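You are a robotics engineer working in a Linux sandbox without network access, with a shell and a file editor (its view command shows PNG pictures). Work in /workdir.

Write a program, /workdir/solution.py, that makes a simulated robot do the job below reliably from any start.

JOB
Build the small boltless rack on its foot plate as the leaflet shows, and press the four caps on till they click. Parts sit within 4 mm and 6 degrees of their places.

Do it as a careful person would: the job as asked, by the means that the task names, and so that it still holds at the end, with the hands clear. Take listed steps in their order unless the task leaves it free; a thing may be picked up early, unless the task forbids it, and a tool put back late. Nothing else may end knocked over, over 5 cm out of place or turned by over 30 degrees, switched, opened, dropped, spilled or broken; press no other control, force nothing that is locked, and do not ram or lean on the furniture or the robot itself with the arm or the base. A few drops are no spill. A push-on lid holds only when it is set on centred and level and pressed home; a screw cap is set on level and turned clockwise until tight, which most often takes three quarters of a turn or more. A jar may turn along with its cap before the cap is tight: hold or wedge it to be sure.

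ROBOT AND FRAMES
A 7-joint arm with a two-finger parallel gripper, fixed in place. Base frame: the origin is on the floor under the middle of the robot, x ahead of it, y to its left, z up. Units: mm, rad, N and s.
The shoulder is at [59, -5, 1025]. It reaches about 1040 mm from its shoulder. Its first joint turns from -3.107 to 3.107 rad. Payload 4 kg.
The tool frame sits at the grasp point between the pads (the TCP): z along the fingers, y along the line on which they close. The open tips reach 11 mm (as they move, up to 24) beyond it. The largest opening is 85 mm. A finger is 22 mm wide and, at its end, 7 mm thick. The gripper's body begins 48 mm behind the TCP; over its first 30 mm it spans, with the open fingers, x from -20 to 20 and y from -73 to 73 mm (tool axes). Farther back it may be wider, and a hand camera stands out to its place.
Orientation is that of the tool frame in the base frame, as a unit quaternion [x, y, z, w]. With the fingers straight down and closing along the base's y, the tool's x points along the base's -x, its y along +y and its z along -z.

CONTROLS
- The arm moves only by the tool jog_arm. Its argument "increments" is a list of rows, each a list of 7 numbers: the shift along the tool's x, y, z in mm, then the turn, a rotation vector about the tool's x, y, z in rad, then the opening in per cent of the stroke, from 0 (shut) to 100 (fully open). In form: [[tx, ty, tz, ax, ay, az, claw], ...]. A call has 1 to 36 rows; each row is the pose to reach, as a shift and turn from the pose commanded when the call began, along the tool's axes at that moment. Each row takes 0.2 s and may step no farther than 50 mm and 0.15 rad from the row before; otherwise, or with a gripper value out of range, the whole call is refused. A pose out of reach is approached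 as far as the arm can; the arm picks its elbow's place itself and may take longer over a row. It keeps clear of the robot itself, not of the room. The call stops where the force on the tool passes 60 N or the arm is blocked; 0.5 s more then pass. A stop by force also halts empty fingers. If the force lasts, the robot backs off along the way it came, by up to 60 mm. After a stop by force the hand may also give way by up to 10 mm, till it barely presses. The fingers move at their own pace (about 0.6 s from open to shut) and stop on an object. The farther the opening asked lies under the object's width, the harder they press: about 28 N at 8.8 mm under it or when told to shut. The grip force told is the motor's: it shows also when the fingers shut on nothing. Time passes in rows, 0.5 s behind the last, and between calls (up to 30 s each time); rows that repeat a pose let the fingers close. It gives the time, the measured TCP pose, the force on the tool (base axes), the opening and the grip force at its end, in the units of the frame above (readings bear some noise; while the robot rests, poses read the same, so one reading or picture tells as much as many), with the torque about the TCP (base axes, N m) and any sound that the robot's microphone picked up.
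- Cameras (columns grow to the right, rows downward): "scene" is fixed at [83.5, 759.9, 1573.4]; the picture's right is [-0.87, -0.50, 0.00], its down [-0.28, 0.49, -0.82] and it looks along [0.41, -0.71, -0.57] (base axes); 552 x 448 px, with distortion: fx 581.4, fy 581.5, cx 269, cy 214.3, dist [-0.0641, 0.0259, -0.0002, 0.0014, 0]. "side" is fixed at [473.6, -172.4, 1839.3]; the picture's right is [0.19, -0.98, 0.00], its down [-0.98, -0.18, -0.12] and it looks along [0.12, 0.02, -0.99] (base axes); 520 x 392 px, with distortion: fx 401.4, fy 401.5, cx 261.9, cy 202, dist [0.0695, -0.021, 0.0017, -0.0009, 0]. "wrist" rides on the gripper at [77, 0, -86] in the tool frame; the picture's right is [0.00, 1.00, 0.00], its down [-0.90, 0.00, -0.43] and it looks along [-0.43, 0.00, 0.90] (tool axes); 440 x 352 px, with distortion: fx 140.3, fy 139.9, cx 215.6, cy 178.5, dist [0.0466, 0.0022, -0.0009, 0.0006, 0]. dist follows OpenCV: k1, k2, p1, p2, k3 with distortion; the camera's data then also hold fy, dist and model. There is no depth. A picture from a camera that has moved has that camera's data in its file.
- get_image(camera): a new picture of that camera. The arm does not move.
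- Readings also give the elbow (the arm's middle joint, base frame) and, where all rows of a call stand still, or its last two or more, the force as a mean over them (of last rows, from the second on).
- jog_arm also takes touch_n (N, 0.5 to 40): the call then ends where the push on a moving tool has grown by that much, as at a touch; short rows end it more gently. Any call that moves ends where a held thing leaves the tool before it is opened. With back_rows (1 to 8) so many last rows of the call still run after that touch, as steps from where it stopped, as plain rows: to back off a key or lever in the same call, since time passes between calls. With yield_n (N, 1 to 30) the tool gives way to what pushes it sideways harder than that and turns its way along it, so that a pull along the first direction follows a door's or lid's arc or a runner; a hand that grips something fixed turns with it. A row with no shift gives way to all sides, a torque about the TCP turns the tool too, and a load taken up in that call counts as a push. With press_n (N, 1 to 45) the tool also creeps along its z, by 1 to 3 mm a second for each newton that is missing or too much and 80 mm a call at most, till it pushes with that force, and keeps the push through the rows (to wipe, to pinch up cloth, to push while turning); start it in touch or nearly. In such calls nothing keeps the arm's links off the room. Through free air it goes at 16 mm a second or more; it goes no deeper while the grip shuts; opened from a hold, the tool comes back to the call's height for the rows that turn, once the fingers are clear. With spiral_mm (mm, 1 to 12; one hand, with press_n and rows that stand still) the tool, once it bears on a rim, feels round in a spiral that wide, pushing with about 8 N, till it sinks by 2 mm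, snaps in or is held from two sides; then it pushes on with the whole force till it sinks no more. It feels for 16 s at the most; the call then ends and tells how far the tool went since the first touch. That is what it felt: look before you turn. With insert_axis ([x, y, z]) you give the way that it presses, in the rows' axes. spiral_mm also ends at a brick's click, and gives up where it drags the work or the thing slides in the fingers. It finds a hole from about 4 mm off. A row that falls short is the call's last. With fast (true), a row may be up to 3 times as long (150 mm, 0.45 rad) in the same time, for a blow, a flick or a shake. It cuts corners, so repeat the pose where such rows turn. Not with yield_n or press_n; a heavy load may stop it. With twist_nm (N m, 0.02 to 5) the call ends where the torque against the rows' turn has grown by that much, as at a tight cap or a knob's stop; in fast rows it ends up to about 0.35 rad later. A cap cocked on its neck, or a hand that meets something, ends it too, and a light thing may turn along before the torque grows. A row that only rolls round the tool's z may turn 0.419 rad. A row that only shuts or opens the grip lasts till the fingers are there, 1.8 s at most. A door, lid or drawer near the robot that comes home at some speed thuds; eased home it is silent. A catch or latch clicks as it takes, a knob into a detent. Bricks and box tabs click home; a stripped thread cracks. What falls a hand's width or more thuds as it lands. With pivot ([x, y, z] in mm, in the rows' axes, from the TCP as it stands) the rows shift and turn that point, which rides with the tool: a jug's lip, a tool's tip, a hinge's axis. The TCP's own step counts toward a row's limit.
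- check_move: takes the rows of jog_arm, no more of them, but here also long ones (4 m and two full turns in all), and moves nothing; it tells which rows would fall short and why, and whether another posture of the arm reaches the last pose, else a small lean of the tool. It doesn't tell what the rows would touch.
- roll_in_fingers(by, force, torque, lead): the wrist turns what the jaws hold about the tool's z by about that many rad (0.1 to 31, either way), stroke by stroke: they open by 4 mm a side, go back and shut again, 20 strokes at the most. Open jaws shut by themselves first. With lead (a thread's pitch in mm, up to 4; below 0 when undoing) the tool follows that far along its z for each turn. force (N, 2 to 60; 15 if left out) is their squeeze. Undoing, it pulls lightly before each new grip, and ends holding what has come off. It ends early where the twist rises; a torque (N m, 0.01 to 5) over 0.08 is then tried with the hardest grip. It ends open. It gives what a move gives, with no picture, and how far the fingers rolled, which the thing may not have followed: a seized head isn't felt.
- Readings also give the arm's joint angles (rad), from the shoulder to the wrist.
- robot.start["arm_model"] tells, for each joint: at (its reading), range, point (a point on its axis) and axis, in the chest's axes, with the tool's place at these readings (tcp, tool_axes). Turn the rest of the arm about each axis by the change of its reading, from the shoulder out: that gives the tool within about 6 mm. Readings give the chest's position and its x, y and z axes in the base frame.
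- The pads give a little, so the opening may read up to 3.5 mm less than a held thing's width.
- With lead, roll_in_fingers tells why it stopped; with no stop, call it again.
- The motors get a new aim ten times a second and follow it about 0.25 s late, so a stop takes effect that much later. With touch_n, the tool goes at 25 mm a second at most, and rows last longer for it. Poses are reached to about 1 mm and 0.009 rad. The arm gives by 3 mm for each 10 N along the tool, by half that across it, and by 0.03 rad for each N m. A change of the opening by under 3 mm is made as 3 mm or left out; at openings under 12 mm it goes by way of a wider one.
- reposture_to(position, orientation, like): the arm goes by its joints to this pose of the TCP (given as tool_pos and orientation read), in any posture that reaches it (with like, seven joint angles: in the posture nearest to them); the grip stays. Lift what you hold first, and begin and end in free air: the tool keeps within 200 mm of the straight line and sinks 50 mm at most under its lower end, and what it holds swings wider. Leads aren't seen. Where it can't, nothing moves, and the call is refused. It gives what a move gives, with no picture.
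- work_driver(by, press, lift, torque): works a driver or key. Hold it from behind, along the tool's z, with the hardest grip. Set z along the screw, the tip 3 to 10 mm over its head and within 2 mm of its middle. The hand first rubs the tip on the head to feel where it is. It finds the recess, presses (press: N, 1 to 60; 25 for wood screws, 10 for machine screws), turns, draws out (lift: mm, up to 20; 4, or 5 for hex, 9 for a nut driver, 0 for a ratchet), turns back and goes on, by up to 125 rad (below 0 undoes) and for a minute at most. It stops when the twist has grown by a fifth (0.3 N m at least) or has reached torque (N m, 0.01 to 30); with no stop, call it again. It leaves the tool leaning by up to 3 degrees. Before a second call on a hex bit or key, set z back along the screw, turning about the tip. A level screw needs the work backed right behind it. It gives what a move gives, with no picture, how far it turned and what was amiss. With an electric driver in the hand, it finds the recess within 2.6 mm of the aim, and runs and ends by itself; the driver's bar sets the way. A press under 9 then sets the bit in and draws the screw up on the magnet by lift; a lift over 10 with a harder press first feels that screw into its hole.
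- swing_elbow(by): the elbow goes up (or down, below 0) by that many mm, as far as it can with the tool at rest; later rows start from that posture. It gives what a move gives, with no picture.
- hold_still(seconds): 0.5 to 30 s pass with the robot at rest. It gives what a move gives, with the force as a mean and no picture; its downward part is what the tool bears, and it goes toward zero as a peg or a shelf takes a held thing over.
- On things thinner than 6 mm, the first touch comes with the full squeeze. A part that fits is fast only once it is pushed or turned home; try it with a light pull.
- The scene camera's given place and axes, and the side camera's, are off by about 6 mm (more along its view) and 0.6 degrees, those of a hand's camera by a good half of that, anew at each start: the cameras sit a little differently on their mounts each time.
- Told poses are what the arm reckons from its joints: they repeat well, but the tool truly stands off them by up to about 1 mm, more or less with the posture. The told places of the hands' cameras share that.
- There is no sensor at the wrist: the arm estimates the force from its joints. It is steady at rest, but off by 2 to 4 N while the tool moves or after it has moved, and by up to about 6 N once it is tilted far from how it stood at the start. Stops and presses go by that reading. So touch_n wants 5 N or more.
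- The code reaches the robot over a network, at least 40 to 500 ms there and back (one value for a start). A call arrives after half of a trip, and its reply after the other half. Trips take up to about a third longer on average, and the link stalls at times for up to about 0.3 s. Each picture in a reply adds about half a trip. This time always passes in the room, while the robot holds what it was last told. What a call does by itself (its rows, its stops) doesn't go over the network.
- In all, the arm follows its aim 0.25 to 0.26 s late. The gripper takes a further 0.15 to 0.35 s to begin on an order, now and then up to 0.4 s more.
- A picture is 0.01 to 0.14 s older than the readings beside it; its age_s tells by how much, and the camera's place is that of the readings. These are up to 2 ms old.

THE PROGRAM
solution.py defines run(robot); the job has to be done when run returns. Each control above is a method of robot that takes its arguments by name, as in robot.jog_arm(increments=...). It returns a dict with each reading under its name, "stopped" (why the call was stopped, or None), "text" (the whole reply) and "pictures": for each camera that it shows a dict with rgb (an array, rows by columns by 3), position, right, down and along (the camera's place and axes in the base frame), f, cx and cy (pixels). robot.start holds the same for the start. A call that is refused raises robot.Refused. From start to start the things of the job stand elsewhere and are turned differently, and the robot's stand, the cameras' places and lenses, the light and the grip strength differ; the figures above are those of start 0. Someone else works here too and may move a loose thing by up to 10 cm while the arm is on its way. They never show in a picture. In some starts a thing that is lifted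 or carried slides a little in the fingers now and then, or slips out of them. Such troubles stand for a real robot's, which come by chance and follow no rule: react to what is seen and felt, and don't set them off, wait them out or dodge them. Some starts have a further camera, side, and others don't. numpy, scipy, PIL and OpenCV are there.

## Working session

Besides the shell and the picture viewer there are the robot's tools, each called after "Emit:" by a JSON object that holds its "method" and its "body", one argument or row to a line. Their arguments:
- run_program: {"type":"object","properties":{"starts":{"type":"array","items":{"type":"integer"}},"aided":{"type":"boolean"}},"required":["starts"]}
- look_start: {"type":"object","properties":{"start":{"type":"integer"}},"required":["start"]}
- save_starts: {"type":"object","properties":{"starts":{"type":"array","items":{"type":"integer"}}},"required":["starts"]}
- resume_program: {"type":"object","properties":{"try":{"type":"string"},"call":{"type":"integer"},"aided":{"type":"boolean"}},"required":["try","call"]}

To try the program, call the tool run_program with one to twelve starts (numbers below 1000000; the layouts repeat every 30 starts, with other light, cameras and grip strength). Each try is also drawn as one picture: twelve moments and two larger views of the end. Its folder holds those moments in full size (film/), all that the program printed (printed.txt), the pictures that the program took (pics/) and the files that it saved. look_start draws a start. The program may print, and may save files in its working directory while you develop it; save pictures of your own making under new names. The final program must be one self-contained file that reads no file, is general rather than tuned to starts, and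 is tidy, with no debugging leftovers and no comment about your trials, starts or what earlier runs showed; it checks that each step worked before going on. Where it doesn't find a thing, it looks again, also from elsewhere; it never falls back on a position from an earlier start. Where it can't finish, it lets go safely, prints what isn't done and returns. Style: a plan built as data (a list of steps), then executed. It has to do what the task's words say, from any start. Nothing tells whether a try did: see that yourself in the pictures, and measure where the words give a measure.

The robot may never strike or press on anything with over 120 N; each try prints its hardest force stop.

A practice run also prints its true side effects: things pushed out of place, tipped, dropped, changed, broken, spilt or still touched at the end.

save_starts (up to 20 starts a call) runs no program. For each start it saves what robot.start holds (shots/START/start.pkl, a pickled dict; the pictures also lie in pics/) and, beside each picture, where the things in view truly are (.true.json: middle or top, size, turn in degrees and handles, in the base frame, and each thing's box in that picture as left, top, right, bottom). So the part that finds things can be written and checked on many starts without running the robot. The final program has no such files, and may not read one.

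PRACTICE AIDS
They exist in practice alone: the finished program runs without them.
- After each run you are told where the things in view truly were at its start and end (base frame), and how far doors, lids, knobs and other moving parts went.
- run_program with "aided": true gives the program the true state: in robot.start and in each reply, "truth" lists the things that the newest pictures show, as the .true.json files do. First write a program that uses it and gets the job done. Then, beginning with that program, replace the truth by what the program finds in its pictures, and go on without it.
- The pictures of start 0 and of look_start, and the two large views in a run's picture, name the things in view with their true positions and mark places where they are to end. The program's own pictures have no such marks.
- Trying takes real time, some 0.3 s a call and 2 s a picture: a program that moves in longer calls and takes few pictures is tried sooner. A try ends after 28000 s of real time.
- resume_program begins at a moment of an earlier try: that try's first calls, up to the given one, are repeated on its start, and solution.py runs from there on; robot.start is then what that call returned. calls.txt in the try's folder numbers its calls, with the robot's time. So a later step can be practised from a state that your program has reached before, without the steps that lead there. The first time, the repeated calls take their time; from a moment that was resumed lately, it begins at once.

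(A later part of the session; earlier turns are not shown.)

```bash
cd /workdir && sed -n 1,520p solution.py
```

```text
"""Builds the small boltless rack: four posts, two beams, the deck and four caps.

Every part is a union of boxes. The parts are found by fitting those boxes to the
pictures of the hand camera, grips and paths are chosen against the same boxes, and
each step of the plan (see Builder.make_plan and run) is checked in new pictures.
Poses are 4 x 4 matrices in the base frame. Units: mm, rad, N.
"""
import contextlib
import functools
import itertools
import math
from collections import Counter, namedtuple

import cv2
import numpy as np
from scipy import ndimage
from scipy.spatial import KDTree
from scipy.spatial.transform import Rotation

# ---------------------------------------------------------------- geometry

X, Y, Z = np.eye(3)


def turn(axis, angle=1.0):
    """Rotation matrix of the rotation vector axis * angle."""
    return cv2.Rodrigues(np.asarray(axis, float) * angle)[0]


def rotvec(R):
    return Rotation.from_matrix(R).as_rotvec()


def pose(R=np.eye(3), t=(0, 0, 0)):
    T = np.eye(4)
    T[:3, :3], T[:3, 3] = R, t
    return T


def shift(t):
    return pose(t=t)


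def inv(T):
    return pose(T[:3, :3].T, -T[:3, :3].T @ T[:3, 3])


def apply(T, points):
    return np.asarray(points, float) @ T[:3, :3].T + T[:3, 3]


def each(Ts, points):
    """The points in each of a stack of frames."""
    return np.einsum('nij,pj->npi', Ts[:, :3, :3], points) + Ts[:, None, :3, 3]


def raised(Ts, height):
    Ts = np.array(Ts)
    Ts[..., 2, 3] += height
    return Ts


def unit(v):
    return v / np.maximum(np.linalg.norm(v, axis=-1, keepdims=True), 1e-9)


def about(point, R):
    """The motion that turns things by R about a point."""
    return pose(R, point - R @ point)


def aligning(a, b):
    """The least rotation that takes direction a to direction b."""
    axis = np.cross(a, b)
    return turn(unit(axis), math.atan2(np.linalg.norm(axis), a @ b))


def gap(A, B):
    """Distance and angle between two poses."""
    return np.linalg.norm(A[:3, 3] - B[:3, 3]), np.linalg.norm(rotvec(A[:3, :3].T @ B[:3, :3]))


def spaced(low, high, step):
    """Values from low to high, both included, at most a step apart."""
    return np.linspace(low, high, max(2, math.ceil((high - low) / step) + 1))


def centred(low, high, step):
    """The middles of the pieces, each about a step long, that make up a range."""
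    count = max(1, round((high - low) / step))
    return low + (np.arange(count) + 0.5) * (high - low) / count


class Boxes:
    """Oriented boxes, for sight lines and distances."""

    def __init__(self, groups):
        """groups: pairs of a pose and an array of (low corner, high corner) in that frame."""
        groups = [(T, np.asarray(b, float)) for T, b in groups] or [(np.eye(4), np.zeros((0, 2, 3)))]
        self.R = np.concatenate([np.tile(T[:3, :3], (len(b), 1, 1)) for T, b in groups])
        self.centre = np.concatenate([apply(T, b.mean(1)) for T, b in groups])
        self.half = np.concatenate([(b[:, 1] - b[:, 0]) / 2 for T, b in groups])

    def hide(self, eye, points):
        """Which points lie behind a box as seen from the eye."""
        if not len(points) or not len(self.R):
            return np.zeros(len(points), bool)
        rays = (points - eye).astype(np.float32)
        origin = np.einsum('bij,bi->bj', self.R, eye - self.centre)
        near, far = 0.0, 1.0
        for k in range(3):
            rate = 1 / (rays @ self.R[:, :, k].T.astype(np.float32) + 1e-9)
            a = (-self.half[:, k] - origin[:, k]).astype(np.float32) * rate
            b = (self.half[:, k] - origin[:, k]).astype(np.float32) * rate
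            near, far = np.maximum(near, np.minimum(a, b)), np.minimum(far, np.maximum(a, b))
        return (near < far).any(1)

    def distance(self, points, limit=60.0):
        """Signed distance of each point to the nearest box, cut off at the limit."""
        flat = points.reshape(-1, 3).astype(np.float32)
        result = np.full(len(flat), limit, np.float32)
        if not len(flat):
            return result.reshape(points.shape[:-1])
        extent = np.einsum('bij,bj->bi', np.abs(self.R), self.half) + limit
        low, high = self.centre - extent, self.centre + extent
        x, y, z = flat.T.copy()
        for b in np.flatnonzero((low < flat.max(0)).all(1) & (high > flat.min(0)).all(1)):
            near = np.flatnonzero((z < high[b, 2]) & (x > low[b, 0]) & (x < high[b, 0])
                                  & (y > low[b, 1]) & (y < high[b, 1]))
            d = np.abs((flat[near] - self.centre[b]) @ self.R[b]) - self.half[b]
            d = np.linalg.norm(np.maximum(d, 0), axis=1) + np.minimum(d.max(1), 0)
            result[near] = np.minimum(result[near], d)
        return result.reshape(points.shape[:-1])


# ---------------------------------------------------------------- the parts

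TABLE = 740.0
# Colours of pixels. A spot is dark even against what is round it; all that the hand does not cover suits ANY.
GREEN, WHITE, GREY, DARK, BLUE, WOOD, SPOT, ANY = range(8)
SOCKET_X, SOCKET_Y, SOCKET_FLOOR, SOCKET_TOP = 120.0, 60.0, 12.0, 42.0
POST_LENGTH, POCKET_TOP, CAP_DEPTH, SHEET_LEVEL = 160.0, 114.0, 12.5, 9.5


def box(x, y, z):
    """A box from three ranges; a single number r stands for -r to r."""
    return np.array([r if np.ndim(r) else (-r, r) for r in (x, y, z)], float).T


def mirrored(b, axis):
    other = b[::-1].copy()
    other[:, axis] *= -1
    return [b, np.sort(other, axis=0)]


def sleeve(x, y, inner, outer, z):
    """The four walls of an upright square tube."""
    walls = mirrored(box((inner, outer), outer, z), 0) + mirrored(box(inner, (inner, outer), z), 1)
    return [wall + (x, y, 0) for wall in walls]


def skin(boxes, step):
    """Points on the faces of boxes, their edges included."""
    points = []
    for low, high in boxes:
        grid = np.stack(np.meshgrid(*[spaced(a, b, step) for a, b in zip(low, high)]), -1).reshape(-1, 3)
        points.append(grid[(np.isclose(grid, low) | np.isclose(grid, high)).any(1)])
    return np.concatenate(points)


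class Shape:
    """A rigid thing made of coloured boxes, with sample points on its edges and faces."""

    def __init__(self, name, coloured, solid, step, marks=np.zeros((0, 13))):
        self.name, self.colour, self.marks = name, coloured[0][0], marks
        self.boxes = np.array([b for colour, boxes in coloured for b in boxes])
        self.solid = np.array(solid)
        self.low, self.high = self.solid[:, 0].min(0), self.solid[:, 1].max(0)
        self.middle = (self.low + self.high) / 2
        self.corners = skin(self.solid, 1e3)
        self.points = skin(self.solid, 8)
        colours = [colour for colour, boxes in coloured for b in boxes]
        body = Boxes([(np.eye(4), self.boxes)])
        edges, faces = [], []
        for b, colour in zip(self.boxes, colours):
            pitch = step * (3 if (b[1] - b[0]).max() > 250 else 1)
            for i, j, k in ((0, 1, 2), (1, 2, 0), (2, 0, 1)):
                ei, ej, ek = np.eye(3)[[i, j, k]]
                for sj, sk in itertools.product((0, 1), repeat=2):
                    edges += [np.r_[s * ei + b[sj, j] * ej + b[sk, k] * ek, ei,
                                    (2 * sj - 1) * ej, (2 * sk - 1) * ek, colour] for s in centred(*b[:, i], pitch)]
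                for sk in (0, 1):
                    faces += [np.r_[s * ei + r * ej + b[sk, k] * ek, (2 * sk - 1) * ek, colour]
                              for s in centred(*b[:, i], 2 * pitch) for r in centred(*b[:, j], 2 * pitch)]
        edges, faces = np.array(edges), np.array(faces)
        p, n1, n2 = edges[:, :3], edges[:, 6:9], edges[:, 9:12]
        convex = np.all([body.distance(p + 0.2 * d) > 0 for d in (n1 + n2, n1 - n2, n2 - n1)], 0)
        self.edges = edges[convex]
        self.faces = faces[body.distance(faces[:, :3] + 0.2 * faces[:, 3:6]) > 0]


def post_marks():
    """Edge samples of the dark slots on two faces of a post, each a knife's edge that shows from the front."""
    rows = []
    for side, x, z in itertools.product((-1, 1), (-3.7, 3.7), 17.4 + 22.5 * np.arange(6)):
        middle, normal = np.array([x, 10.15 * side, z]), side * Y
        for out, along, half, stops in ((X, Z, 1.6, (-2.5, 2.5)), (Z, X, 5.0, (-0.4, 0.4))):
            rows += [np.r_[middle + sign * half * out + s * along, along, normal, 0.01 * sign * out - normal, DARK]
                     for sign in (-1, 1) for s in stops]
    return np.array(rows)


def make_shapes():
    sockets = [(i * SOCKET_X, j * SOCKET_Y) for i in (-1, 1) for j in (-1, 1)]
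    slab, rise = box(145, 85, (0, SOCKET_FLOOR)), (SOCKET_FLOOR, SOCKET_TOP)
    walls = [wall for x, y in sockets for wall in sleeve(x, y, 11.1, 14.5, rise)]
    plate = Shape('foot plate', [(GREY, [slab]), (WHITE, walls)],
                  [slab] + [box(14.5, 14.5, rise) + (x, y, 0) for x, y in sockets], 4)

    shaft, pocket = box(10, 10, (0, POST_LENGTH)), (POCKET_TOP - 14, POCKET_TOP)
    loop = [box((16, 18), 10, pocket)] + mirrored(box((10, 16), (8, 10), pocket), 1)
    post = Shape('post', [(WHITE, [shaft] + [b for wall in loop for b in mirrored(wall, 0)])],
                 [shaft, box(18, 10, pocket)], 3, post_marks())

    bar = [box(101, 6, (0, 24))] + mirrored(box((101, 109), 6, (14.4, 24)), 0) + \
        mirrored(box((105.8, 109), 6, (2, 14.4)), 0)
    beam = Shape('beam', [(BLUE, bar)], [box(109, 6, (0, 24))], 3)

    sheet = [box(108.5, 70.5, (8, 11))] + mirrored(box(95, (66.5, 69.5), (0, 8)), 1)
    ribs = [box(1.5, 50, (11, 36)) + (x, 0, 0) for x in (-85.3, 0, 85.3)]
    deck = Shape('deck', [(WHITE, sheet + ribs)], sheet + ribs, 5)

    cap = Shape('cap', [(DARK, sleeve(0, 0, 11, 13.5, (0, CAP_DEPTH)) + [box(13.5, 13.5, (CAP_DEPTH, 17))])],
                [box(13.5, 13.5, (0, 17))], 2.5)

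    stand = [box(65, 60, (0, 16))]
    stand += [box(17.6, 17.6, (16, 40)) + (i * 40, j * 35, 0) for i in (-1, 1) for j in (-1, 1)]
    holder = Shape('post holder', [(WOOD, stand)], stand, 5)
    leaflet = Shape('leaflet', [(WHITE, [box(210, (0, 1), (0, 300))])], [box(212, (-3, 150), (-4, 302))], 5)
    return plate, post, beam, deck, cap, holder, leaflet


PLATE, POST, BEAM, DECK, CAP, HOLDER, LEAFLET = make_shapes()
LEAFLET_LEAN = 0.524
WANTED = {PLATE: 1, LEAFLET: 1, HOLDER: 1, DECK: 1, BEAM: 2, POST: 4, CAP: 4}


class Part:
    """A thing of the job and what is known of where it is."""

    def __init__(self, shape, T):
        self.shape, self.T = shape, T

    @property
    def centre(self):
        return apply(self.T, self.shape.middle)


# ---------------------------------------------------------------- the hand


def tip_reach(opening):
    """How far the finger tips stand beyond the tool point."""
    return math.sqrt(57.5 ** 2 - (opening / 2 - 5.7) ** 2) - 33


def finger_boxes(opening):
    w, tip = opening / 2, tip_reach(opening)
    finger = [box(11, (w, w + 7.5), (tip - 38, tip)),
              box(8, (w + 5, w + 15), (tip - 45, tip - 19)),
              box(14, (w + 5, w + 32), (tip - 66, tip - 38))]
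    return [b for piece in finger for b in mirrored(piece, 1)]


def body_boxes(opening):
    return [box(20, max(62, opening / 2 + 31), (-100, -46)), box(42, 44, (-170, -66)),
            box((-60, -36), 21, (-128, -78))]


CAMERA_BOXES = [box((62, 104), 15, (-135, -80)), box((40, 96), 48, (-170, -135))]


# ---------------------------------------------------------------- pictures

# How much a rise, and a fall, of brightness, greenness and blueness speak for the outline of a part of each colour.
RISES = np.array([(0, 4, 0), (1, 0, 0), (0, 0, 0), (0, 0, 1.2), (0, 0, 1.2), (0, 0, 0)])
FALLS = np.array([(0, 0, 0), (0.6, 4, 0), (1, 4, 0), (1.5, 0, 0), (0.7, 0, 0), (0, 0, 1.2)])
BLUR_BIAS = 0.15  # pixels by which blur draws an outline inward
CELL = 4.0
FLOOR_PLAN = np.stack(np.meshgrid(np.arange(40, 1160, CELL), np.arange(-880, 880, CELL), indexing='ij'), -1)

Agreement = namedtuple('Agreement', 'outline colour judged bare')


def ramp(value, zero, one):
    """Goes evenly from 0 to 1 between two values, and stays there beyond them."""
    return np.clip((value - zero) / (one - zero), 0, 1)


def sample(image, uv):
    """Bilinear samples of an image at an array of pixel positions."""
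    flat = uv.reshape(-1, 2).astype(np.float32)
    count = len(flat)
    grid = np.concatenate([flat, np.zeros((-count % 512 or 512, 2), np.float32)]).reshape(-1, 512, 2)
    values = cv2.remap(image, grid, None, cv2.INTER_LINEAR, borderMode=cv2.BORDER_REPLICATE)
    return values.reshape(grid.size // 2, -1)[:count].reshape(uv.shape[:-1] + image.shape[2:])


class Camera:
    """The hand camera's mounting error, the tint in which it sees the table, and the table's mask on the floor plan."""

    def __init__(self, pictures):
        self.error, self.table = np.eye(4), np.ones(FLOOR_PLAN.shape[:2], bool)
        logs = np.concatenate([np.log(cv2.blur(p['rgb'], (5, 5))[::3, ::3].reshape(-1, 3) + 4.0) for p in pictures])
        tints = logs - logs.mean(1, keepdims=True)
        tints = tints[(logs.mean(1) > 4.2) & (np.abs(tints[:, 2] - tints[:, 0]) < 0.35)]
        self.tint = np.median(tints[tints[:, 1] > np.percentile(tints[:, 1], 96) - 0.025], 0)


class View:
    """One picture of the hand camera, with maps of how well each pixel suits each colour."""

    def __init__(self, camera, picture, tool, opening):
        self.camera, self.tool, self.opening = camera, tool, opening
        self.hand = Boxes([(tool, np.array(finger_boxes(opening) + body_boxes(opening)) + [[-0.7], [0.7]])])
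        u, _, v = np.linalg.svd(np.array([picture['right'], picture['down'], picture['along']], float).T)
        self.told = pose(u @ v, picture['position'])
        self.focal = np.array([picture['f'], picture.get('fy', picture['f'])])
        self.middle = np.array([picture['cx'], picture['cy']])
        self.lens = np.array(picture.get('dist', np.zeros(5)), float)
        rgb = picture['rgb'].astype(np.float32)
        self.size = np.array(rgb.shape[1::-1])
        mix = np.array([[1 / 3, -0.5, -1], [1 / 3, 1, 0], [1 / 3, -0.5, 1]], np.float32)
        balanced = (rgb + 4) / np.exp(camera.tint).astype(np.float32)
        light, green, blue = np.moveaxis(np.log(cv2.GaussianBlur(balanced, (0, 0), 0.7)) @ mix, 2, 0)
        table = (np.abs(green) < 0.04) & (np.abs(blue) < 0.08) & (light > 4)
        level = np.median(light[table]) if table.sum() > 300 else 5.0
        light = light - level
        self.features = balanced @ mix / np.float32(np.exp(level))
        plain = ramp(np.abs(blue), 0.32, 0.2)
        neutral = plain * ramp(green, -0.05, -0.09)
        dark = plain * np.maximum(ramp(light, -0.65, -0.9), neutral * ramp(light, -0.3, -0.6))
        around = cv2.medianBlur((255 * ramp(light, -3, 1)).astype(np.uint8), 31) * (4 / 255) - 3
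        suits = [
            plain * ramp(green, -0.09, -0.05) * ramp(light, -0.95, -0.65),
            neutral * ramp(light, -0.55, -0.2) * ramp(blue, -0.17, -0.11),
            neutral * ramp(light, -1.2, -0.9) * ramp(light, 0.2, 0.0),
            dark,
            ramp(blue, 0.2, 0.36),
            ramp(blue, -0.3, -0.45),
            dark * ramp(light - around, -0.15, -0.35),
            self.unhidden()]
        self.suits = np.stack([np.rint(255 * suit).astype(np.uint8) for suit in suits], 2)

    def colours(self, uv):
        """How well the picture suits each colour at an array of pixel positions, from 0 to 1."""
        return sample(self.suits, uv) / np.float32(255)

    def unhidden(self):
        """Mask of the pixels that the hand does not cover."""
        pixels = np.stack(np.meshgrid(*[np.arange(1.5, n, 4) for n in self.size]), -1)
        flat = cv2.undistortPoints((pixels.reshape(-1, 1, 2) - self.middle) / self.focal, np.eye(3), self.lens)[:, 0]
        covered = self.hand.hide(self.eye, apply(self.T, 400 * np.c_[flat, np.ones(len(flat))]))
        covered = cv2.dilate(covered.reshape(pixels.shape[:2]).astype(np.uint8), np.ones((3, 3)))
        return 1 - cv2.resize(covered, tuple(self.size), interpolation=cv2.INTER_NEAREST)

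    @property
    def T(self):
        return self.told @ self.camera.error

    @property
    def eye(self):
        return self.T[:3, 3]

    def project(self, points):
        """Pixel positions of points, and which of them fall into the picture."""
        local = apply(inv(self.T), points)
        depth = np.maximum(local[..., 2], 1e-3)
        x, y = local[..., 0] / depth, local[..., 1] / depth
        r2 = x * x + y * y
        ahead = (depth > 10) & (r2 < ((self.size / self.focal) ** 2).sum() / 3)
        r2 = np.minimum(r2, 9)
        k1, k2, p1, p2, k3 = self.lens
        radial = 1 + r2 * (k1 + r2 * (k2 + r2 * k3))
        uv = np.stack([x * radial + 2 * p1 * x * y + p2 * (r2 + 2 * x * x),
                       y * radial + 2 * p2 * x * y + p1 * (r2 + 2 * y * y)], -1) * self.focal + self.middle
        return uv, ahead & (uv > 3).all(-1) & (uv < self.size - 4).all(-1)

    def sees(self, points, blockers):
        """Which points are in the picture and hidden neither by the hand nor by the blockers."""
        seen = self.project(points)[1]
        for boxes in (self.hand, blockers):
            seen[seen] = ~boxes.hide(self.eye, points[seen])
        return seen

    def against_table(self, points, screens):
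        """Which points have the table as their backdrop, and not the floor or one of the screens."""
        rays = points - self.eye
        ends = self.eye + rays * (TABLE - self.eye[2]) / np.minimum(rays[:, 2:], -1)
        cells = ((ends[:, :2] - FLOOR_PLAN[0, 0]) / CELL).round().astype(int)
        cells = np.clip(cells, 0, np.array(self.camera.table.shape) - 1)
        return self.camera.table[tuple(cells.T)] & ~screens.hide(self.eye, ends)


def visible_edges(view, shape, T, blockers):
    """The edge samples of a shape that show in a view.

    Returns the points and directions in the shape's frame, a direction along the brighter
    or only visible face, the colours, and which samples lie on the outline.
    """
    eye = apply(inv(T), view.eye)
    rays = eye - shape.marks[:, :3]
    squares = (rays ** 2).sum(1)
    e = np.r_[shape.edges, shape.marks[(squares < 280 ** 2) & ((rays * shape.marks[:, 6:9]).sum(1) > squares / 1000)]]
    sight = unit(eye - e[:, :3])
    n1, n2 = e[:, 6:9], e[:, 9:12]
    f1, f2 = (sight * n1).sum(1), (sight * n2).sum(1)
    outline = f1 * f2 < 0
    brighter = (n1 - n2) @ T[2, :3]
    crease = (np.minimum(f1, f2) > 0.25) & (np.abs(brighter) > 0.6)
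    keep = outline | crease
    keep[keep] = view.sees(apply(T, (e[:, :3] + 0.25 * (n1 + n2))[keep]), blockers)
    first = np.where(outline, f1 > 0, brighter > 0)[:, None]
    inward = np.where(outline[:, None], -(n1 + n2), np.where(first, -n2, -n1))
    return e[keep, :3], e[keep, 3:6], inward[keep], e[keep, 12].astype(int), outline[keep]


def pad_edges(opening):
    """Edge samples of the finger pads in the tool frame, in the form of visible_edges."""
    w, tip = opening / 2, tip_reach(opening)
    rows = []
    for s in (-1, 1):
        rows += [((11, s * (w + y), tip - 37.7), Y, Z, False) for y in (2, 3, 4, 5, 6)]
        rows += [((11, s * (w + 1.3), tip - z), Z, s * Y, False) for z in range(8, 35, 3)]
        rows += [((-11, s * (w + 0.3), tip - z), Z, X, True) for z in range(6, 30, 3)]
        rows += [((x, s * (w + 0.3), tip), X, -Z, True) for x in range(-6, 7, 3)]
    points, along, inward, outline = (np.array(column) for column in zip(*rows))
    return points, along, inward, np.full(len(rows), DARK), outline


def match_edges(view, T, edges, reach):
    """Looks across each edge sample for its edge in the picture, some `reach` pixels each way.

    Returns the points, their outward pixel normals, the offsets found and their weights.
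    """
    points, along, inward, colours, outline = edges
    P = apply(T, points)
    uv = view.project(P)[0]
    tangent = view.project(apply(T, points + along))[0] - uv
    density = np.minimum(1, 1.5 * np.linalg.norm(tangent, axis=1))
    tangent = unit(tangent)
    normal = tangent[:, ::-1] * (1, -1)
    normal *= -np.sign(((view.project(apply(T, points + inward))[0] - uv) * normal).sum(1))[:, None]
    half = math.ceil(4 * reach) + 5
    offsets = np.arange(-half, half + 1) / 2
    line = uv[:, None] + offsets[:, None] * normal[:, None]
    profile = sum(sample(view.features, line + s * tangent[:, None]) for s in (-0.8, 0.8)) / 2
    change = profile[:, :-2] - profile[:, 2:]
    rises, falls = np.where(outline[:, None], RISES[colours], (1, 0, 0)), outline[:, None] * FALLS[colours]
    strength = np.linalg.norm(np.maximum(change * rises[:, None], -change * falls[:, None]), axis=2)
    suits = view.colours(line)
    suits[..., WHITE] = np.maximum(suits[..., WHITE], 0.8 * suits[..., GREY])  # white in the shade
    suits = suits[np.arange(len(uv)), :, colours]
    inside = np.maximum(suits[:, :-8], suits[:, 2:-6])
    before, middle, after = strength[:, 2:-4], strength[:, 3:-3], strength[:, 4:-2]
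    score = (middle >= before) * (middle > after) * ramp(middle, 0.03, 0.15) * (0.1 + 0.9 * inside)
    beyond = np.minimum(suits[:, 7:-1], suits[:, 8:])
    score *= 1 - 0.5 * beyond * outline[:, None]
    best = (score * (1 + middle) * np.exp(-0.5 * (offsets[4:-4] / reach) ** 2)).argmax(1)
    a, b, c, weight = (v[np.arange(len(uv)), best] for v in (before, middle, after, score))
    found = offsets[4:-4][best] + 0.25 * np.clip((a - c) / np.minimum(a - 2 * b + c, -1e-6), -1, 1)
    return P, normal, found + BLUR_BIAS * outline, weight, density


def stiffness(T, move, twist, pivot=(0, 0, 0)):
    """Information matrix of a pose that is known to `move` mm and `twist` rad about a pivot, in the axes of T."""
    R = T[:3, :3].T
    lever = np.cross(np.eye(3), np.asarray(pivot, float)).T
    rows = np.block([[R, R @ lever], [np.zeros((3, 3)), R]]) / np.r_[move * np.ones(3), twist * np.ones(3)][:, None]
    return rows.T @ rows


RESTING = stiffness(np.eye(4), (30, 30, 0.15), (0.002, 0.002, 1))
UPRIGHT = stiffness(np.eye(4), (30, 30, 10), (0.01, 0.01, 1))
FREE = stiffness(np.eye(4), 20, 0.3)


def edge_terms(view, T, centre, edges, reach):
    """Offsets of edge samples, their weights, and their slopes for moves of the thing and of the camera."""
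    P, normal, found, weight, density = match_edges(view, T, edges, reach)
    local = apply(inv(view.T), P)
    slope = normal * view.focal / local[:, 2:]
    slope = np.c_[slope, -(slope * local[:, :2]).sum(1) / local[:, 2]]
    pull = slope @ view.T[:3, :3].T
    return found, weight * density, np.c_[pull, np.cross(P - centre, pull)], -np.c_[slope, np.cross(local, slope)]


def fit(priors, views, scenery, reaches=(3, 2, 1.5, 1, 0.7), calibrate=False):
    """Moves parts, and if asked the camera on its mount, till their edges meet those in the views.

    priors maps each part to the information matrix that ties it to its present pose;
    scenery lists the other things that may hide them.
    """
    if not views:
        return
    parts, camera = list(priors), views[0].camera
    ties = [priors[p] for p in parts] + [stiffness(np.eye(4), 3, 0.006)]
    moved, mount = np.zeros((len(ties), 6)), 6 * len(parts) + np.arange(6)
    moved[-1] = calibrate * np.r_[camera.error[:3, 3], rotvec(camera.error[:3, :3])]
    for stage, reach in enumerate(reaches):
        if stage % 2 == 0:
            blockers = Boxes([(p.T, p.shape.boxes) for p in dict.fromkeys(parts + list(scenery))])
            shown = [(i, view, visible_edges(view, part.shape, part.T, blockers))
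                     for i, part in enumerate(parts) for view in views]
        terms = []
        for i, view, edges in shown:
            if len(edges[0]) >= 6:
                found, weight, by_part, by_camera = edge_terms(view, parts[i].T, parts[i].centre, edges, reach)
                terms.append((found, weight, np.c_[by_part, calibrate * by_camera], np.r_[6 * i + np.arange(6), mount]))
        for view in views if calibrate else ():
```

```bash
cd /workdir && sed -n 520,1000p solution.py
```

```text
        for view in views if calibrate else ():
            found, weight, _, by_camera = edge_terms(view, view.tool, 0, pad_edges(view.opening), reach + 1)
            terms.append((found, 8 * weight, by_camera, mount))
        step = np.zeros(moved.size)
        for _ in range(4):
            H, g = np.zeros((moved.size,) * 2), np.zeros(moved.size)
            for k, tie in enumerate(ties):
                H[6 * k:6 * k + 6, 6 * k:6 * k + 6] = tie
                g[6 * k:6 * k + 6] = -tie @ moved[k]
            for found, weight, J, columns in terms:
                w = weight / (1 + ((found - J @ step[columns]) / (0.6 * reach)) ** 2) ** 2 / reach ** 2
                H[np.ix_(columns, columns)] += J.T @ (J * w[:, None])
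                g[columns] += J.T @ (found * w)
            step = np.linalg.solve(H, g)
        step = step.reshape(-1, 6)
        moved += step
        for part, d in zip(parts, step):
            part.T = shift(d[:3]) @ about(part.centre, turn(d[3:])) @ part.T
        camera.error = camera.error @ pose(turn(step[-1, 3:]), step[-1, :3])


def agreement(part, views, scenery):
    """How well a part's pose explains the views.

    Returns the share of its outline found in place, the share of its faces that show in their
    colour, how many outline samples could be judged, and the share of its faces that show bare table.
    """
    blockers = Boxes([(p.T, p.shape.boxes) for p in dict.fromkeys([part] + list(scenery))])
    screens = Boxes([(p.T, p.shape.boxes) for p in scenery if p.shape is LEAFLET and p is not part])
    faces = part.shape.faces
    P, N = apply(part.T, faces[:, :3] + 0.3 * faces[:, 3:6]), faces[:, 3:6] @ part.T[:3, :3].T
    met = judged = coloured = bare = area = 0.0
    for view in views:
        edges = visible_edges(view, part.shape, part.T, blockers)
        if len(edges[0]) >= 6:
            points, _, found, weight, density = match_edges(view, part.T, edges, 1.0)
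            counted = density * edges[4]
            if part.shape is POST:  # it hardly shows against the floor or the leaflet
                counted *= 0.2 + 0.8 * view.against_table(points, screens)
            met += (counted * ramp(weight, 0.05, 0.4) * ramp(np.abs(found), 1.4, 0.6)).sum()
            judged += counted.sum()
        facing = (unit(view.eye - P) * N).sum(1)
        seen = facing > 0.1
        seen[seen] = view.sees(P[seen], blockers)
        size = (facing * np.minimum(1, 1.5 * view.focal[0] / np.linalg.norm(view.eye - P, axis=1)) ** 2)[seen]
        suits = view.colours(view.project(P[seen])[0])
        coloured += size @ suits[np.arange(len(size)), faces[seen, 6].astype(int)]
        bare += size @ suits[:, GREEN]
        area += size.sum()
    return Agreement(met / max(judged, 1e-6), coloured / max(area, 1e-6), judged, bare / max(area, 1))


# ---------------------------------------------------------------- finding things

LAYERS = TABLE + np.arange(4, 200, CELL)
BATCH = 10000  # so many points are traced at a time, to spare memory


def at_height(xy, z):
    return np.concatenate([xy, np.full(xy.shape[:-1] + (1,), z)], -1)


def evidence(points, colour, views, blockers=Boxes([])):
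    """For each point, the share of the views of it that show a colour; and their number."""
    flat = points.reshape(-1, 3)
    total = np.zeros((len(flat), 2), np.float32)
    for view, first in itertools.product(views, range(0, len(flat), BATCH)):
        batch = flat[first:first + BATCH]
        uv, seen = view.project(batch)
        seen[seen] = ~blockers.hide(view.eye, batch[seen])
        suits = view.colours(uv[seen])
        total[first + np.flatnonzero(seen)] += suits[:, [colour, ANY]] * suits[:, [ANY]]
    showing, count = total.T.reshape((2,) + points.shape[:-1])
    return showing / np.maximum(count, 1), count


def table_top(views):
    """Mask of the table on the floor plan."""
    green = ndimage.binary_opening(evidence(at_height(FLOOR_PLAN, TABLE), GREEN, views)[0] > 0.6, iterations=3)
    labels = ndimage.label(green)[0]
    sizes = np.bincount(labels.ravel())
    mask = np.zeros(green.shape, np.uint8)
    cells = np.argwhere(green & (sizes[labels] > 0.1 * sizes[1:].max(initial=0)))
    if len(cells):
        cv2.fillConvexPoly(mask, cv2.convexHull(cells[:, ::-1].astype(np.int32)), 1)
    return mask > 0


def quality(part, views, scenery):
    """One figure for how well the views bear a part's pose out; about 0.8 where it is right."""
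    seen = agreement(part, views, scenery)
    return seen.outline * ramp(seen.colour, 0.2, 0.6) * ramp(seen.judged, 5, 25)


def best_fit(shape, guesses, prior, views, scenery):
    """Fits each guessed pose, and returns the part that fits best with its quality."""
    fitted = []
    for T in guesses:
        part = Part(shape, T)
        near = sorted((v for v in views if v.colours(v.project(part.centre[None])[0])[0, ANY] > 0.5
                       and v.project(part.centre)[1]), key=lambda v: np.linalg.norm(v.eye - part.centre))[:8]
        fit({part: prior}, near, scenery, (3, 2, 1.5, 1))
        fitted.append((quality(part, near, scenery), len(fitted), part, near))
    finalists = []
    for _, _, part, near in sorted(fitted, reverse=True)[:3]:
        fit({part: prior}, near, scenery, (1.5, 1, 0.7))
        finalists.append((quality(part, views, scenery), len(finalists), part))
    score, _, part = max(finalists)
    return part, score


def plausible(part, others):
    """Whether a part would rest on something, and be neither inside another one nor a print on the leaflet."""
    solids = Boxes([(p.T, p.shape.solid) for p in others])
    leaflets = Boxes([(p.T, p.shape.solid) for p in others if p.shape is LEAFLET])
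    points = apply(part.T, part.shape.points)
    lowest = points[:, 2].min()
    rests = lowest > TABLE - 8 and (lowest < TABLE + 22 or solids.distance(points).min() < 4)
    foreign = Boxes([(p.T, p.shape.solid) for p in others if {p.shape, part.shape} != {CAP, POST}])
    buried = np.mean(foreign.distance(part.centre + 0.6 * (points - part.centre)) < 0)
    return rests and buried < 0.35 and leaflets.distance(part.centre) > (20 if part.shape is POST else 9)


def rectangles(patch, half, count=3):
    """The best places (x, y, yaw) for a rectangle in a map of a colour."""
    span = np.arange(-(n := math.ceil((np.hypot(*half) + 20) / CELL)), n + 1) * CELL
    dx, dy = np.meshgrid(span, span, indexing='ij')
    best, yaws = np.full(patch.shape, -1.0), np.zeros(patch.shape)
    for yaw in np.arange(0, np.pi, np.pi / 60):
        c, s = math.cos(yaw), math.sin(yaw)
        beyond = np.maximum(np.abs(c * dx + s * dy) - half[0], np.abs(c * dy - s * dx) - half[1])
        inside, rim, ring = beyond < 0, (beyond < 0) & (beyond > -16), (beyond >= 0) & (beyond < 16)
        kernel = 0.5 * inside / inside.sum() + 0.5 * rim / rim.sum() - 0.8 * ring / ring.sum()
        score = cv2.filter2D(patch, -1, kernel.astype(np.float32), borderType=cv2.BORDER_CONSTANT)
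        yaws[score > best] = yaw
        best = np.maximum(best, score)
    peaks = np.argwhere((best == ndimage.maximum_filter(best, 15)) & (best > 0.2))
    peaks = sorted(map(tuple, peaks), key=lambda cell: -best[cell])[:count]
    return [(*FLOOR_PLAN[cell], yaws[cell]) for cell in peaks]


def find_flat(shape, views, known):
    """Looks for the plate, the deck, the holder or the leaflet."""
    solids, table = Boxes([(p.T, p.shape.solid) for p in known]), views[0].camera.table
    half = (210, 20) if shape is LEAFLET else shape.high[:2]
    for lift in (0, 25, 130, 165) if shape is DECK else (0,):
        points = at_height(FLOOR_PLAN[table], TABLE + lift + (2 if shape is LEAFLET else 12))
        patch = np.zeros(table.shape, np.float32)
        patch[table] = evidence(points, shape.colour, views, solids)[0]
        guesses = []
        for x, y, yaw in rectangles(patch, half):
            if shape is LEAFLET:
                yaw += np.pi * (y * math.cos(yaw) < x * math.sin(yaw))
                foot = pose(turn(Z, yaw), (x, y, TABLE)) @ pose(turn(X, -LEAFLET_LEAN), (0, -20, 5))
                guesses += [foot @ shift((slide, 0, 0)) for slide in (-15, 0, 15)]
            else:
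                turns = (0, np.pi / 2) if shape is HOLDER else (0,)
                guesses += [pose(turn(Z, yaw + more), (x, y, TABLE + lift)) for more in turns]
        if guesses:
            part, score = best_fit(shape, guesses, FREE if lift else RESTING, views, known)
            if shape is DECK:
                tilted, better = best_fit(shape, lookalikes(part), FREE, views, known)
                part, score = (tilted, better) if better > score + 0.08 else (part, score)
            if score > 0.3 and (shape is LEAFLET or plausible(part, known)):
                return part
    return None


def carve(views, region):
    """Indices of the cells over a region of the floor plan through which the table is not seen."""
    columns = np.argwhere(region)
    cells = []
    for k, z in enumerate(LAYERS):
        left, green = np.arange(len(columns)), np.zeros(len(columns))
        points = at_height(FLOOR_PLAN[region], z)
        for view in views:
            uv, seen = view.project(points[left])
            green[left[seen]] += view.colours(uv[seen])[:, [GREEN, ANY]].prod(1)
            left = left[green[left] < 1.5]
        cells.append(np.c_[columns[left], np.full(len(left), k)].astype(np.int16))
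    return np.concatenate(cells)


def slender_cells(colour, cells, region, views, known):
    """Centres and weights of the cells that belong to something small of a colour, not yet known."""
    points = np.c_[FLOOR_PLAN[cells[:, 0], cells[:, 1]], LAYERS[cells[:, 2]]]
    maybe = evidence(points, colour, views)[0] > 0.25
    for part in known:
        margin = 12 if part.shape is LEAFLET else 3
        maybe[maybe] = Boxes([(part.T, part.shape.solid)]).distance(points[maybe], 15) > margin
    cells, points = tuple(cells[maybe].T), points[maybe]
    share, count = evidence(points, colour, views, Boxes([(p.T, p.shape.solid) for p in known]))
    volume = np.zeros(FLOOR_PLAN.shape[:2] + LAYERS.shape, np.float32)
    volume[cells] = ramp(share, 0.4, 0.9) * (count > 1.5)
    weight = ndimage.uniform_filter(volume, 3)[cells]
    volume[~region] = 1
    weight -= 1.5 * ndimage.uniform_filter(volume, 15, mode='constant')[cells]
    return points[weight > 0.25], weight[weight > 0.25]


def strongest_rod(points, weight, length, rng):
    """Middle, axis and members of the rod of that length which holds most of the weighted points."""
    seeds = points[rng.choice(len(points), (2, 6000), p=weight / weight.sum())]
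    spans = np.linalg.norm(seeds[1] - seeds[0], axis=1)
    pairs = seeds[:, (spans > 0.25 * length) & (spans < length)][:, :500]
    middles = np.r_[pairs.mean(0), at_height(seeds[0, :100, :2], TABLE + length / 2)]
    axes = np.r_[unit(pairs[1] - pairs[0]), np.tile(Z, (100, 1))]

    def members(middle, axis, radius):
        along = (points - middle) @ axis
        return (np.abs(along) < length / 2 + 6) & (((points - middle) ** 2).sum(1) - along ** 2 < radius ** 2)

    middle, axis = max(zip(middles, axes), key=lambda rod: weight[members(*rod, 10)].sum())
    for _ in range(4):
        inside = members(middle, axis, 15)
        if inside.sum() < 5:
            break
        mean = np.average(points[inside], 0, weight[inside])
        axis = np.linalg.eigh(np.cov(points[inside].T, aweights=weight[inside]))[1][:, 2]
        middle = mean + axis * np.percentile((points[inside] - mean) @ axis, (2, 98)).mean()
    return middle, axis, members(middle, axis, 18)


def rod_guesses(shape, middle, axis):
    """Poses of a post or beam round a rod, and the prior to fit them with."""
    if shape is POST and abs(axis[2]) > 0.96:
        return [pose(turn(Z, yaw), (*middle[:2], TABLE + base))
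                for yaw in np.arange(6) * np.pi / 6 for base in (0, 15)], UPRIGHT
    guesses = []
    for direction in (axis, -axis) if shape is POST else (axis,):
        side = unit(np.cross(Z, direction) + 1e-6)
        up = np.cross(direction, side)
        for roll in (0, 0.8, np.pi / 2, 2.4) if shape is POST else np.arange(4) * np.pi / 2:
            frame = np.c_[side, up, direction] if shape is POST else np.c_[direction, side, up]
            T = pose(turn(direction, roll) @ frame, middle) @ shift(-shape.middle)
            sunk = TABLE - apply(T, shape.corners)[:, 2].min()
            guesses += [shift(Z * rise) @ T for rise in ((sunk, 0) if -12 < sunk < -4 else (max(sunk, 0),))]
    return guesses, FREE


def cap_guesses(middle):
    """Poses of a cap round a point, upright or on its side, and the prior to fit them with."""
    lies = [np.eye(3), turn(X, np.pi / 2)]
    guesses = []
    for lie, yaws in zip(lies, (3, 6)):
        for yaw in np.arange(yaws) * np.pi / 6:
            T = pose(turn(Z, yaw) @ lie, middle) @ shift(-CAP.middle)
            guesses.append(shift(Z * max(TABLE - apply(T, CAP.corners)[:, 2].min(), -3)) @ T)
    return guesses, stiffness(np.eye(4), 10, (0.1, 0.1, 1))


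def overturned(shape, T):
    """The pose upside down that looks most like T."""
    return T @ about(SHEET_LEVEL * Z if shape is DECK else shape.middle, turn(X, np.pi))


def lookalikes(part):
    """The part's pose, and others that it may have been mistaken for from afar."""
    if part.shape is POST:  # its slots repeat along it
        return [T @ shift(11.25 * k * Z) for T in (part.T, overturned(POST, part.T)) for k in range(-2, 3)]
    if part.shape is BEAM:
        return [part.T] + rod_guesses(BEAM, part.centre, part.T[:3, 0])[0]
    return [part.T] + (cap_guesses(part.centre)[0] if part.shape is CAP else [overturned(DECK, part.T)])


def blackness(cap, views, scenery):
    """How strongly the views show a cap's open end as black as only its hollow is."""
    mouth, out = apply(cap.T, skin([box(8, 8, (0, 0))], 4)), -cap.T[:3, 2]
    blockers, total = Boxes([(p.T, p.shape.boxes) for p in scenery]), 0.0
    for view in views:
        ray = view.eye - mouth.mean(0)
        pixels = 27 * view.focal[0] * (ray @ out) / (ray @ ray)
        if pixels > 4 and view.sees(mouth, blockers).all():
            light = np.percentile(sample(view.features, view.project(mouth)[0])[:, 0], 15)
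            total += min(pixels, 10) * np.clip(math.log((0.12 + 0.12 * max(out[2], 0)) / light), -0.7, 0.7)
    return total


def orient(part, views, scenery):
    """Turns the pose of a cap or beam over if the views show its hollow or its hooks on the other side."""
    def support(T):
        if part.shape is CAP:
            return blackness(Part(CAP, T), views, scenery) + T[2, 2]
        seen = agreement(Part(BEAM, T), views, scenery)
        return (seen.outline - 0.5) * seen.judged + 3 * T[2, 2]

    if part.shape in (CAP, BEAM):
        part.T = max(part.T, overturned(part.shape, part.T), key=support)


def stands_on_table(part):
    return part.T[2, 2] > 0.9999 and abs(part.T[2, 3] - TABLE) < 2


def settle(part, views, scenery):
    """Sets a part level, and down on the table if that is near, unless the views speak against it."""
    R = part.T[:3, :3]
    k = np.abs(R[2]).argmax()
    level = about(part.centre, aligning(R[:, k] * np.sign(R[2, k]), Z)) @ part.T
    hover = apply(level, part.shape.corners)[:, 2].min() - TABLE
    if abs(R[2, k]) < 0.97 or hover < -4.5 and part.shape is POST and k != 2:
        return
    T, prior = (shift(-hover * Z) @ level, RESTING) if hover < 7 else (level, UPRIGHT)
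    trial, score = best_fit(part.shape, [T], prior, views, scenery)
    if score > quality(part, views, scenery) - 0.04:
        part.T = trial.T


def find_small(shape, count, points, weight, views, known, least):
    """Looks among weighted points for so many posts, beams or caps, however they lie, and keeps the clearest."""
    rng, scores = np.random.default_rng(len(points)), {}
    for _ in range(count + (14 if shape is CAP else 10)):
        if sum(score > 0.7 for score in scores.values()) == count or len(points) < 10:
            break
        if shape is CAP:
            near = np.linalg.norm(points - points[weight.argmax()], axis=1) < 18
            middle = np.average(points[near], 0, weight[near])
            used, (guesses, prior) = np.linalg.norm(points - middle, axis=1) < 24, cap_guesses(middle)
        else:
            middle, axis, used = strongest_rod(points, weight, (shape.high - shape.low).max(), rng)
            guesses, prior = rod_guesses(shape, middle, axis)
        scenery = known + list(scores)
        part, score = best_fit(shape, guesses, prior, views, scenery)
        if score > least and plausible(part, scenery):
            settle(part, views, scenery)
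            orient(part, views, scenery)
            scores[part] = score
            used |= Boxes([(part.T, shape.solid)]).distance(points) < 8
        points, weight = points[~used], weight[~used]
    return sorted(scores, key=scores.get, reverse=True)[:count]


def missing(parts):
    return Counter(WANTED) - Counter(p.shape for p in parts)


def find_missing(parts, views, region, least, vacancies):
    """Adds to the list of parts whatever of the job is not in it and shows in a region of the floor plan.

    The poses that vacancies gives for a shape are tried first.
    """
    cells = None
    for shape in missing(parts):
        for T in vacancies(shape):
            part, score = best_fit(shape, [T], UPRIGHT, views, parts)
            if missing(parts)[shape] and score > least and gap(part.T, T)[0] < 4:
                parts.append(part)
        if shape in (POST, BEAM, CAP):
            cells = carve(views, region) if cells is None else cells
            for colour in (DARK, SPOT) if shape is CAP else (shape.colour,):
                if count := missing(parts)[shape]:
                    points, weight = slender_cells(colour, cells, region, views, parts)
                    parts += find_small(shape, count, points, weight, views, parts, least)
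        elif missing(parts)[shape] and (part := find_flat(shape, views, parts)):
            parts.append(part)


# ---------------------------------------------------------------- grips and paths

UPPER_ARM, FOREARM, HAND_LENGTH = 420.8, 314.4, 309.5
CAMERA_PLACE = np.array([77.0, 0, -86])
FACING_OUT = np.diag([1.0, -1, -1])
MAX_LEAN, END_OPENING = 1.17, 30
METRIC = np.array([600, 1, 1, 250, 250, 200])

# G is the tool's pose in the part's frame, contact the point between the pads, and roll a small turn about that point
# for the pick alone; final tells a move onto the rack from one onto the table.
Grips = namedtuple('Grips', 'G width contact cost')
Move = namedtuple('Move', 'part G width contact roll opening rise goal final')


@functools.cache
def hand_points(opening):
    """Points on the hand at an opening, and the room that each should keep."""
    fingers = finger_boxes(opening)
    groups = [(skin(fingers[:4], 7.5), 0), (skin(fingers[4:], 14), 2),
              (skin(body_boxes(opening) + CAMERA_BOXES, 18), 4)]
    return np.concatenate([p for p, _ in groups]), np.concatenate([np.full(len(p), r) for p, r in groups])


@functools.cache
def grips(shape):
    """All the tool poses, in a shape's frame, in which the pads can hold it."""
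    places = {
        POST: [(axis, 20, (0, 0, z)) for axis in (0, 1) for z in (148, 136, 80, 50, 20)] + [(1, 20, (0, 0, 115))],
        BEAM: [(axis, width, (x, 0, 12)) for axis, width in ((1, 12), (2, 24)) for x in (0, -30, 30, -60, 60, -88, 88)],
        DECK: [(0, 3, (x, y, 24)) for x in (0, -85.3, 85.3) for y in (0, -20, 20, -38, 38)],
        CAP: [(axis, width, (0, 0, 8.5)) for axis, width in ((0, 27), (1, 27), (2, 17))]}[shape]
    depths = {POST: (-3, 2, 8, 16), BEAM: (-4.6, -2.2, 0, 4, 9), DECK: (0, 5, 10), CAP: (-6, -3, 0, 3, 5.5)}[shape]
    solid, body = Boxes([(np.eye(4), shape.solid)]), Boxes([(np.eye(4), shape.boxes if shape is DECK else shape.solid)])
    pad = np.array([(x, 0, -z) for x in centred(-11, 11, 2.2) for z in centred(0, 37, 2.2)])
    rows = []
    for (axis, width, contact), sign, depth in itertools.product(places, (1, -1), depths):
        closing, first = sign * np.eye(3)[axis], np.eye(3)[(axis + 1) % 3]
        tip = tip_reach(width)
        along = np.array([turn(closing, angle) @ first for angle in np.arange(32) * np.pi / 16])
        G = np.array([pose(np.c_[np.cross(closing, z), closing, z], contact - z * (tip - depth)) for z in along])
        free = solid.distance(each(G, hand_points(width + 2)[0]), 5).min(1) > 0.5
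        hand = Boxes([(np.eye(4), np.array(body_boxes(width) + CAMERA_BOXES))])
        free &= hand.distance(each(np.linalg.inv(G), shape.points), 5).min(1) > 3
        area = (body.distance(each(G, pad + tip * Z), 1) < 0).sum(1) * 2.2 ** 2
        rows += [(g, width, contact, 200 / a) for g, a in zip(G[free], area[free]) if a > 95]
    return Grips(*(np.array(column, float) for column in zip(*rows)))


@functools.cache
def end_grips():
    """Tool poses, in the deck's frame, in which the pads hold an end of its sheet by the faces; each with a cost."""
    rows = []
    for end, side, yaw, closing in itertools.product((-1, 1), (-35, 0, 35), 0.25 * np.arange(-3, 4), (Z, -Z)):
        along = turn(Z, yaw) @ X * -end
        tips = np.array([end * (89 + 11 * abs(math.sin(yaw))), side, SHEET_LEVEL])
        G = pose(np.c_[np.cross(closing, along), closing, along], tips - along * tip_reach(3))
        rows.append((G, abs(np.cross(tips, along)[2]) / 40 + abs(yaw)))
    return [np.array(column) for column in zip(*rows)]


def hang(tool, G):
    """How far a tool pose must be raised for a deck in the end grip G to reach no deeper than its ribs did."""
    return tool[2, 3] - apply(tool @ inv(G), DECK.corners)[:, 2].min() - 35


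def resting_poses(shape):
    """The ways in which a shape can be set down on the table to be gripped anew, each with a cost."""
    upright, over = [(np.eye(3), 0)], [(turn(X, np.pi), 1)]
    sideways, on_end = ([(turn(axis, sign * np.pi / 2), 1) for sign in (-1, 1)] for axis in (X, Y))
    lies = {POST: upright + sideways + [(turn(Y, sign * (np.pi / 2 - 0.08)), 1.5) for sign in (-1, 1)],
            BEAM: upright + sideways + over + on_end,
            DECK: upright,
            CAP: upright + sideways + over + on_end}[shape]
    poses = []
    for (R, cost), yaw in itertools.product(lies, np.arange(12) * np.pi / 6):
        T = pose(turn(Z, yaw) @ R) @ shift(-shape.middle)
        poses.append((raised(T, TABLE - apply(T, shape.corners)[:, 2].min()), cost))
    return poses


class Planner:
    """Chooses grips and paths that the arm can reach and that keep clear of the parts."""

    def __init__(self, shoulder, parts):
        self.shoulder, self.parts = shoulder, parts
        self.visited, self.tried = [], []  # where the part in work has lain, and the tool poses used on it

    def posture(self, Ts):
        """Joint angles with the elbow up, the distance of the wrist, and the places of elbow and wrist."""
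        wrist = Ts[:, :3, 3] - HAND_LENGTH * Ts[:, :3, 2]
        w = wrist - self.shoulder
        span = np.linalg.norm(w, axis=1)
        q1 = np.arctan2(w[:, 1], w[:, 0])
        q4 = np.arccos(np.clip((span ** 2 - UPPER_ARM ** 2 - FOREARM ** 2) / (2 * UPPER_ARM * FOREARM), -1, 1))
        q2 = np.arccos(w[:, 2] / span) - np.arctan2(FOREARM * np.sin(q4), UPPER_ARM + FOREARM * np.cos(q4))
        zero = np.zeros_like(q1)
        out, left = np.c_[np.cos(q1), np.sin(q1), zero], np.c_[-np.sin(q1), np.cos(q1), zero]
        forearm = out * np.sin(q2 + q4)[:, None] + Z * np.cos(q2 + q4)[:, None]
        M = np.stack([np.cross(left, forearm), left, forearm], 1) @ Ts[:, :3, :3] * (-1, -1, 1)
        q = np.c_[q1, q2, zero, q4, -np.arctan2(M[:, 1, 2], M[:, 0, 2]), np.arccos(np.clip(M[:, 2, 2], -1, 1)),
                  -np.arctan2(M[:, 2, 1], -M[:, 2, 0])]
        return q, span, wrist - FOREARM * forearm, wrist

    def strain(self, Ts):
        """How awkward tool poses are for the arm; infinite where it cannot safely take them."""
        q, span, _, _ = self.posture(Ts)
        q = np.c_[q[:, :4], np.abs(q[:, 4:])]
        lean = np.arccos(np.clip(-Ts[:, 2, 2], -1, 1))
        cost = (2 * ramp(span, 680, 728) ** 2 + ramp(q[:, 1], 0.3, 0.1) + ramp(q[:, 5], 0.7, 0.3)
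                + ramp(q[:, 5], 1.7, 1.95) + 0.1 * q[:, 6] + ramp(q[:, 6], 2.1, 2.8) + ramp(q[:, 4], 1.0, 2.0))
        able = ((span < 728) & (q[:, 1] > 0.02) & (q[:, 3] < 2.4) & (q[:, 4] < 2.0) & (q[:, 5] > 0.28)
                & (q[:, 5] < 1.95) & (q[:, 6] < 2.8) & (lean < MAX_LEAN))
        return np.where(able, cost + 0.8 * lean ** 2, np.inf)

    def room(self, *left_out):
        """The solid boxes of all known parts but the given ones."""
        return Boxes([(p.T, p.shape.solid) for p in self.parts if p not in left_out])

    def clearance(self, Ts, opening, room, load=None):
        """Least distance of hand, arm and load (points in the tool frame) from the room and the table."""
        points, keep = hand_points(round(opening))
        if load is not None:
            points, keep = np.r_[points, load], np.r_[keep, np.zeros(len(load))]
        points = each(Ts, points)
```

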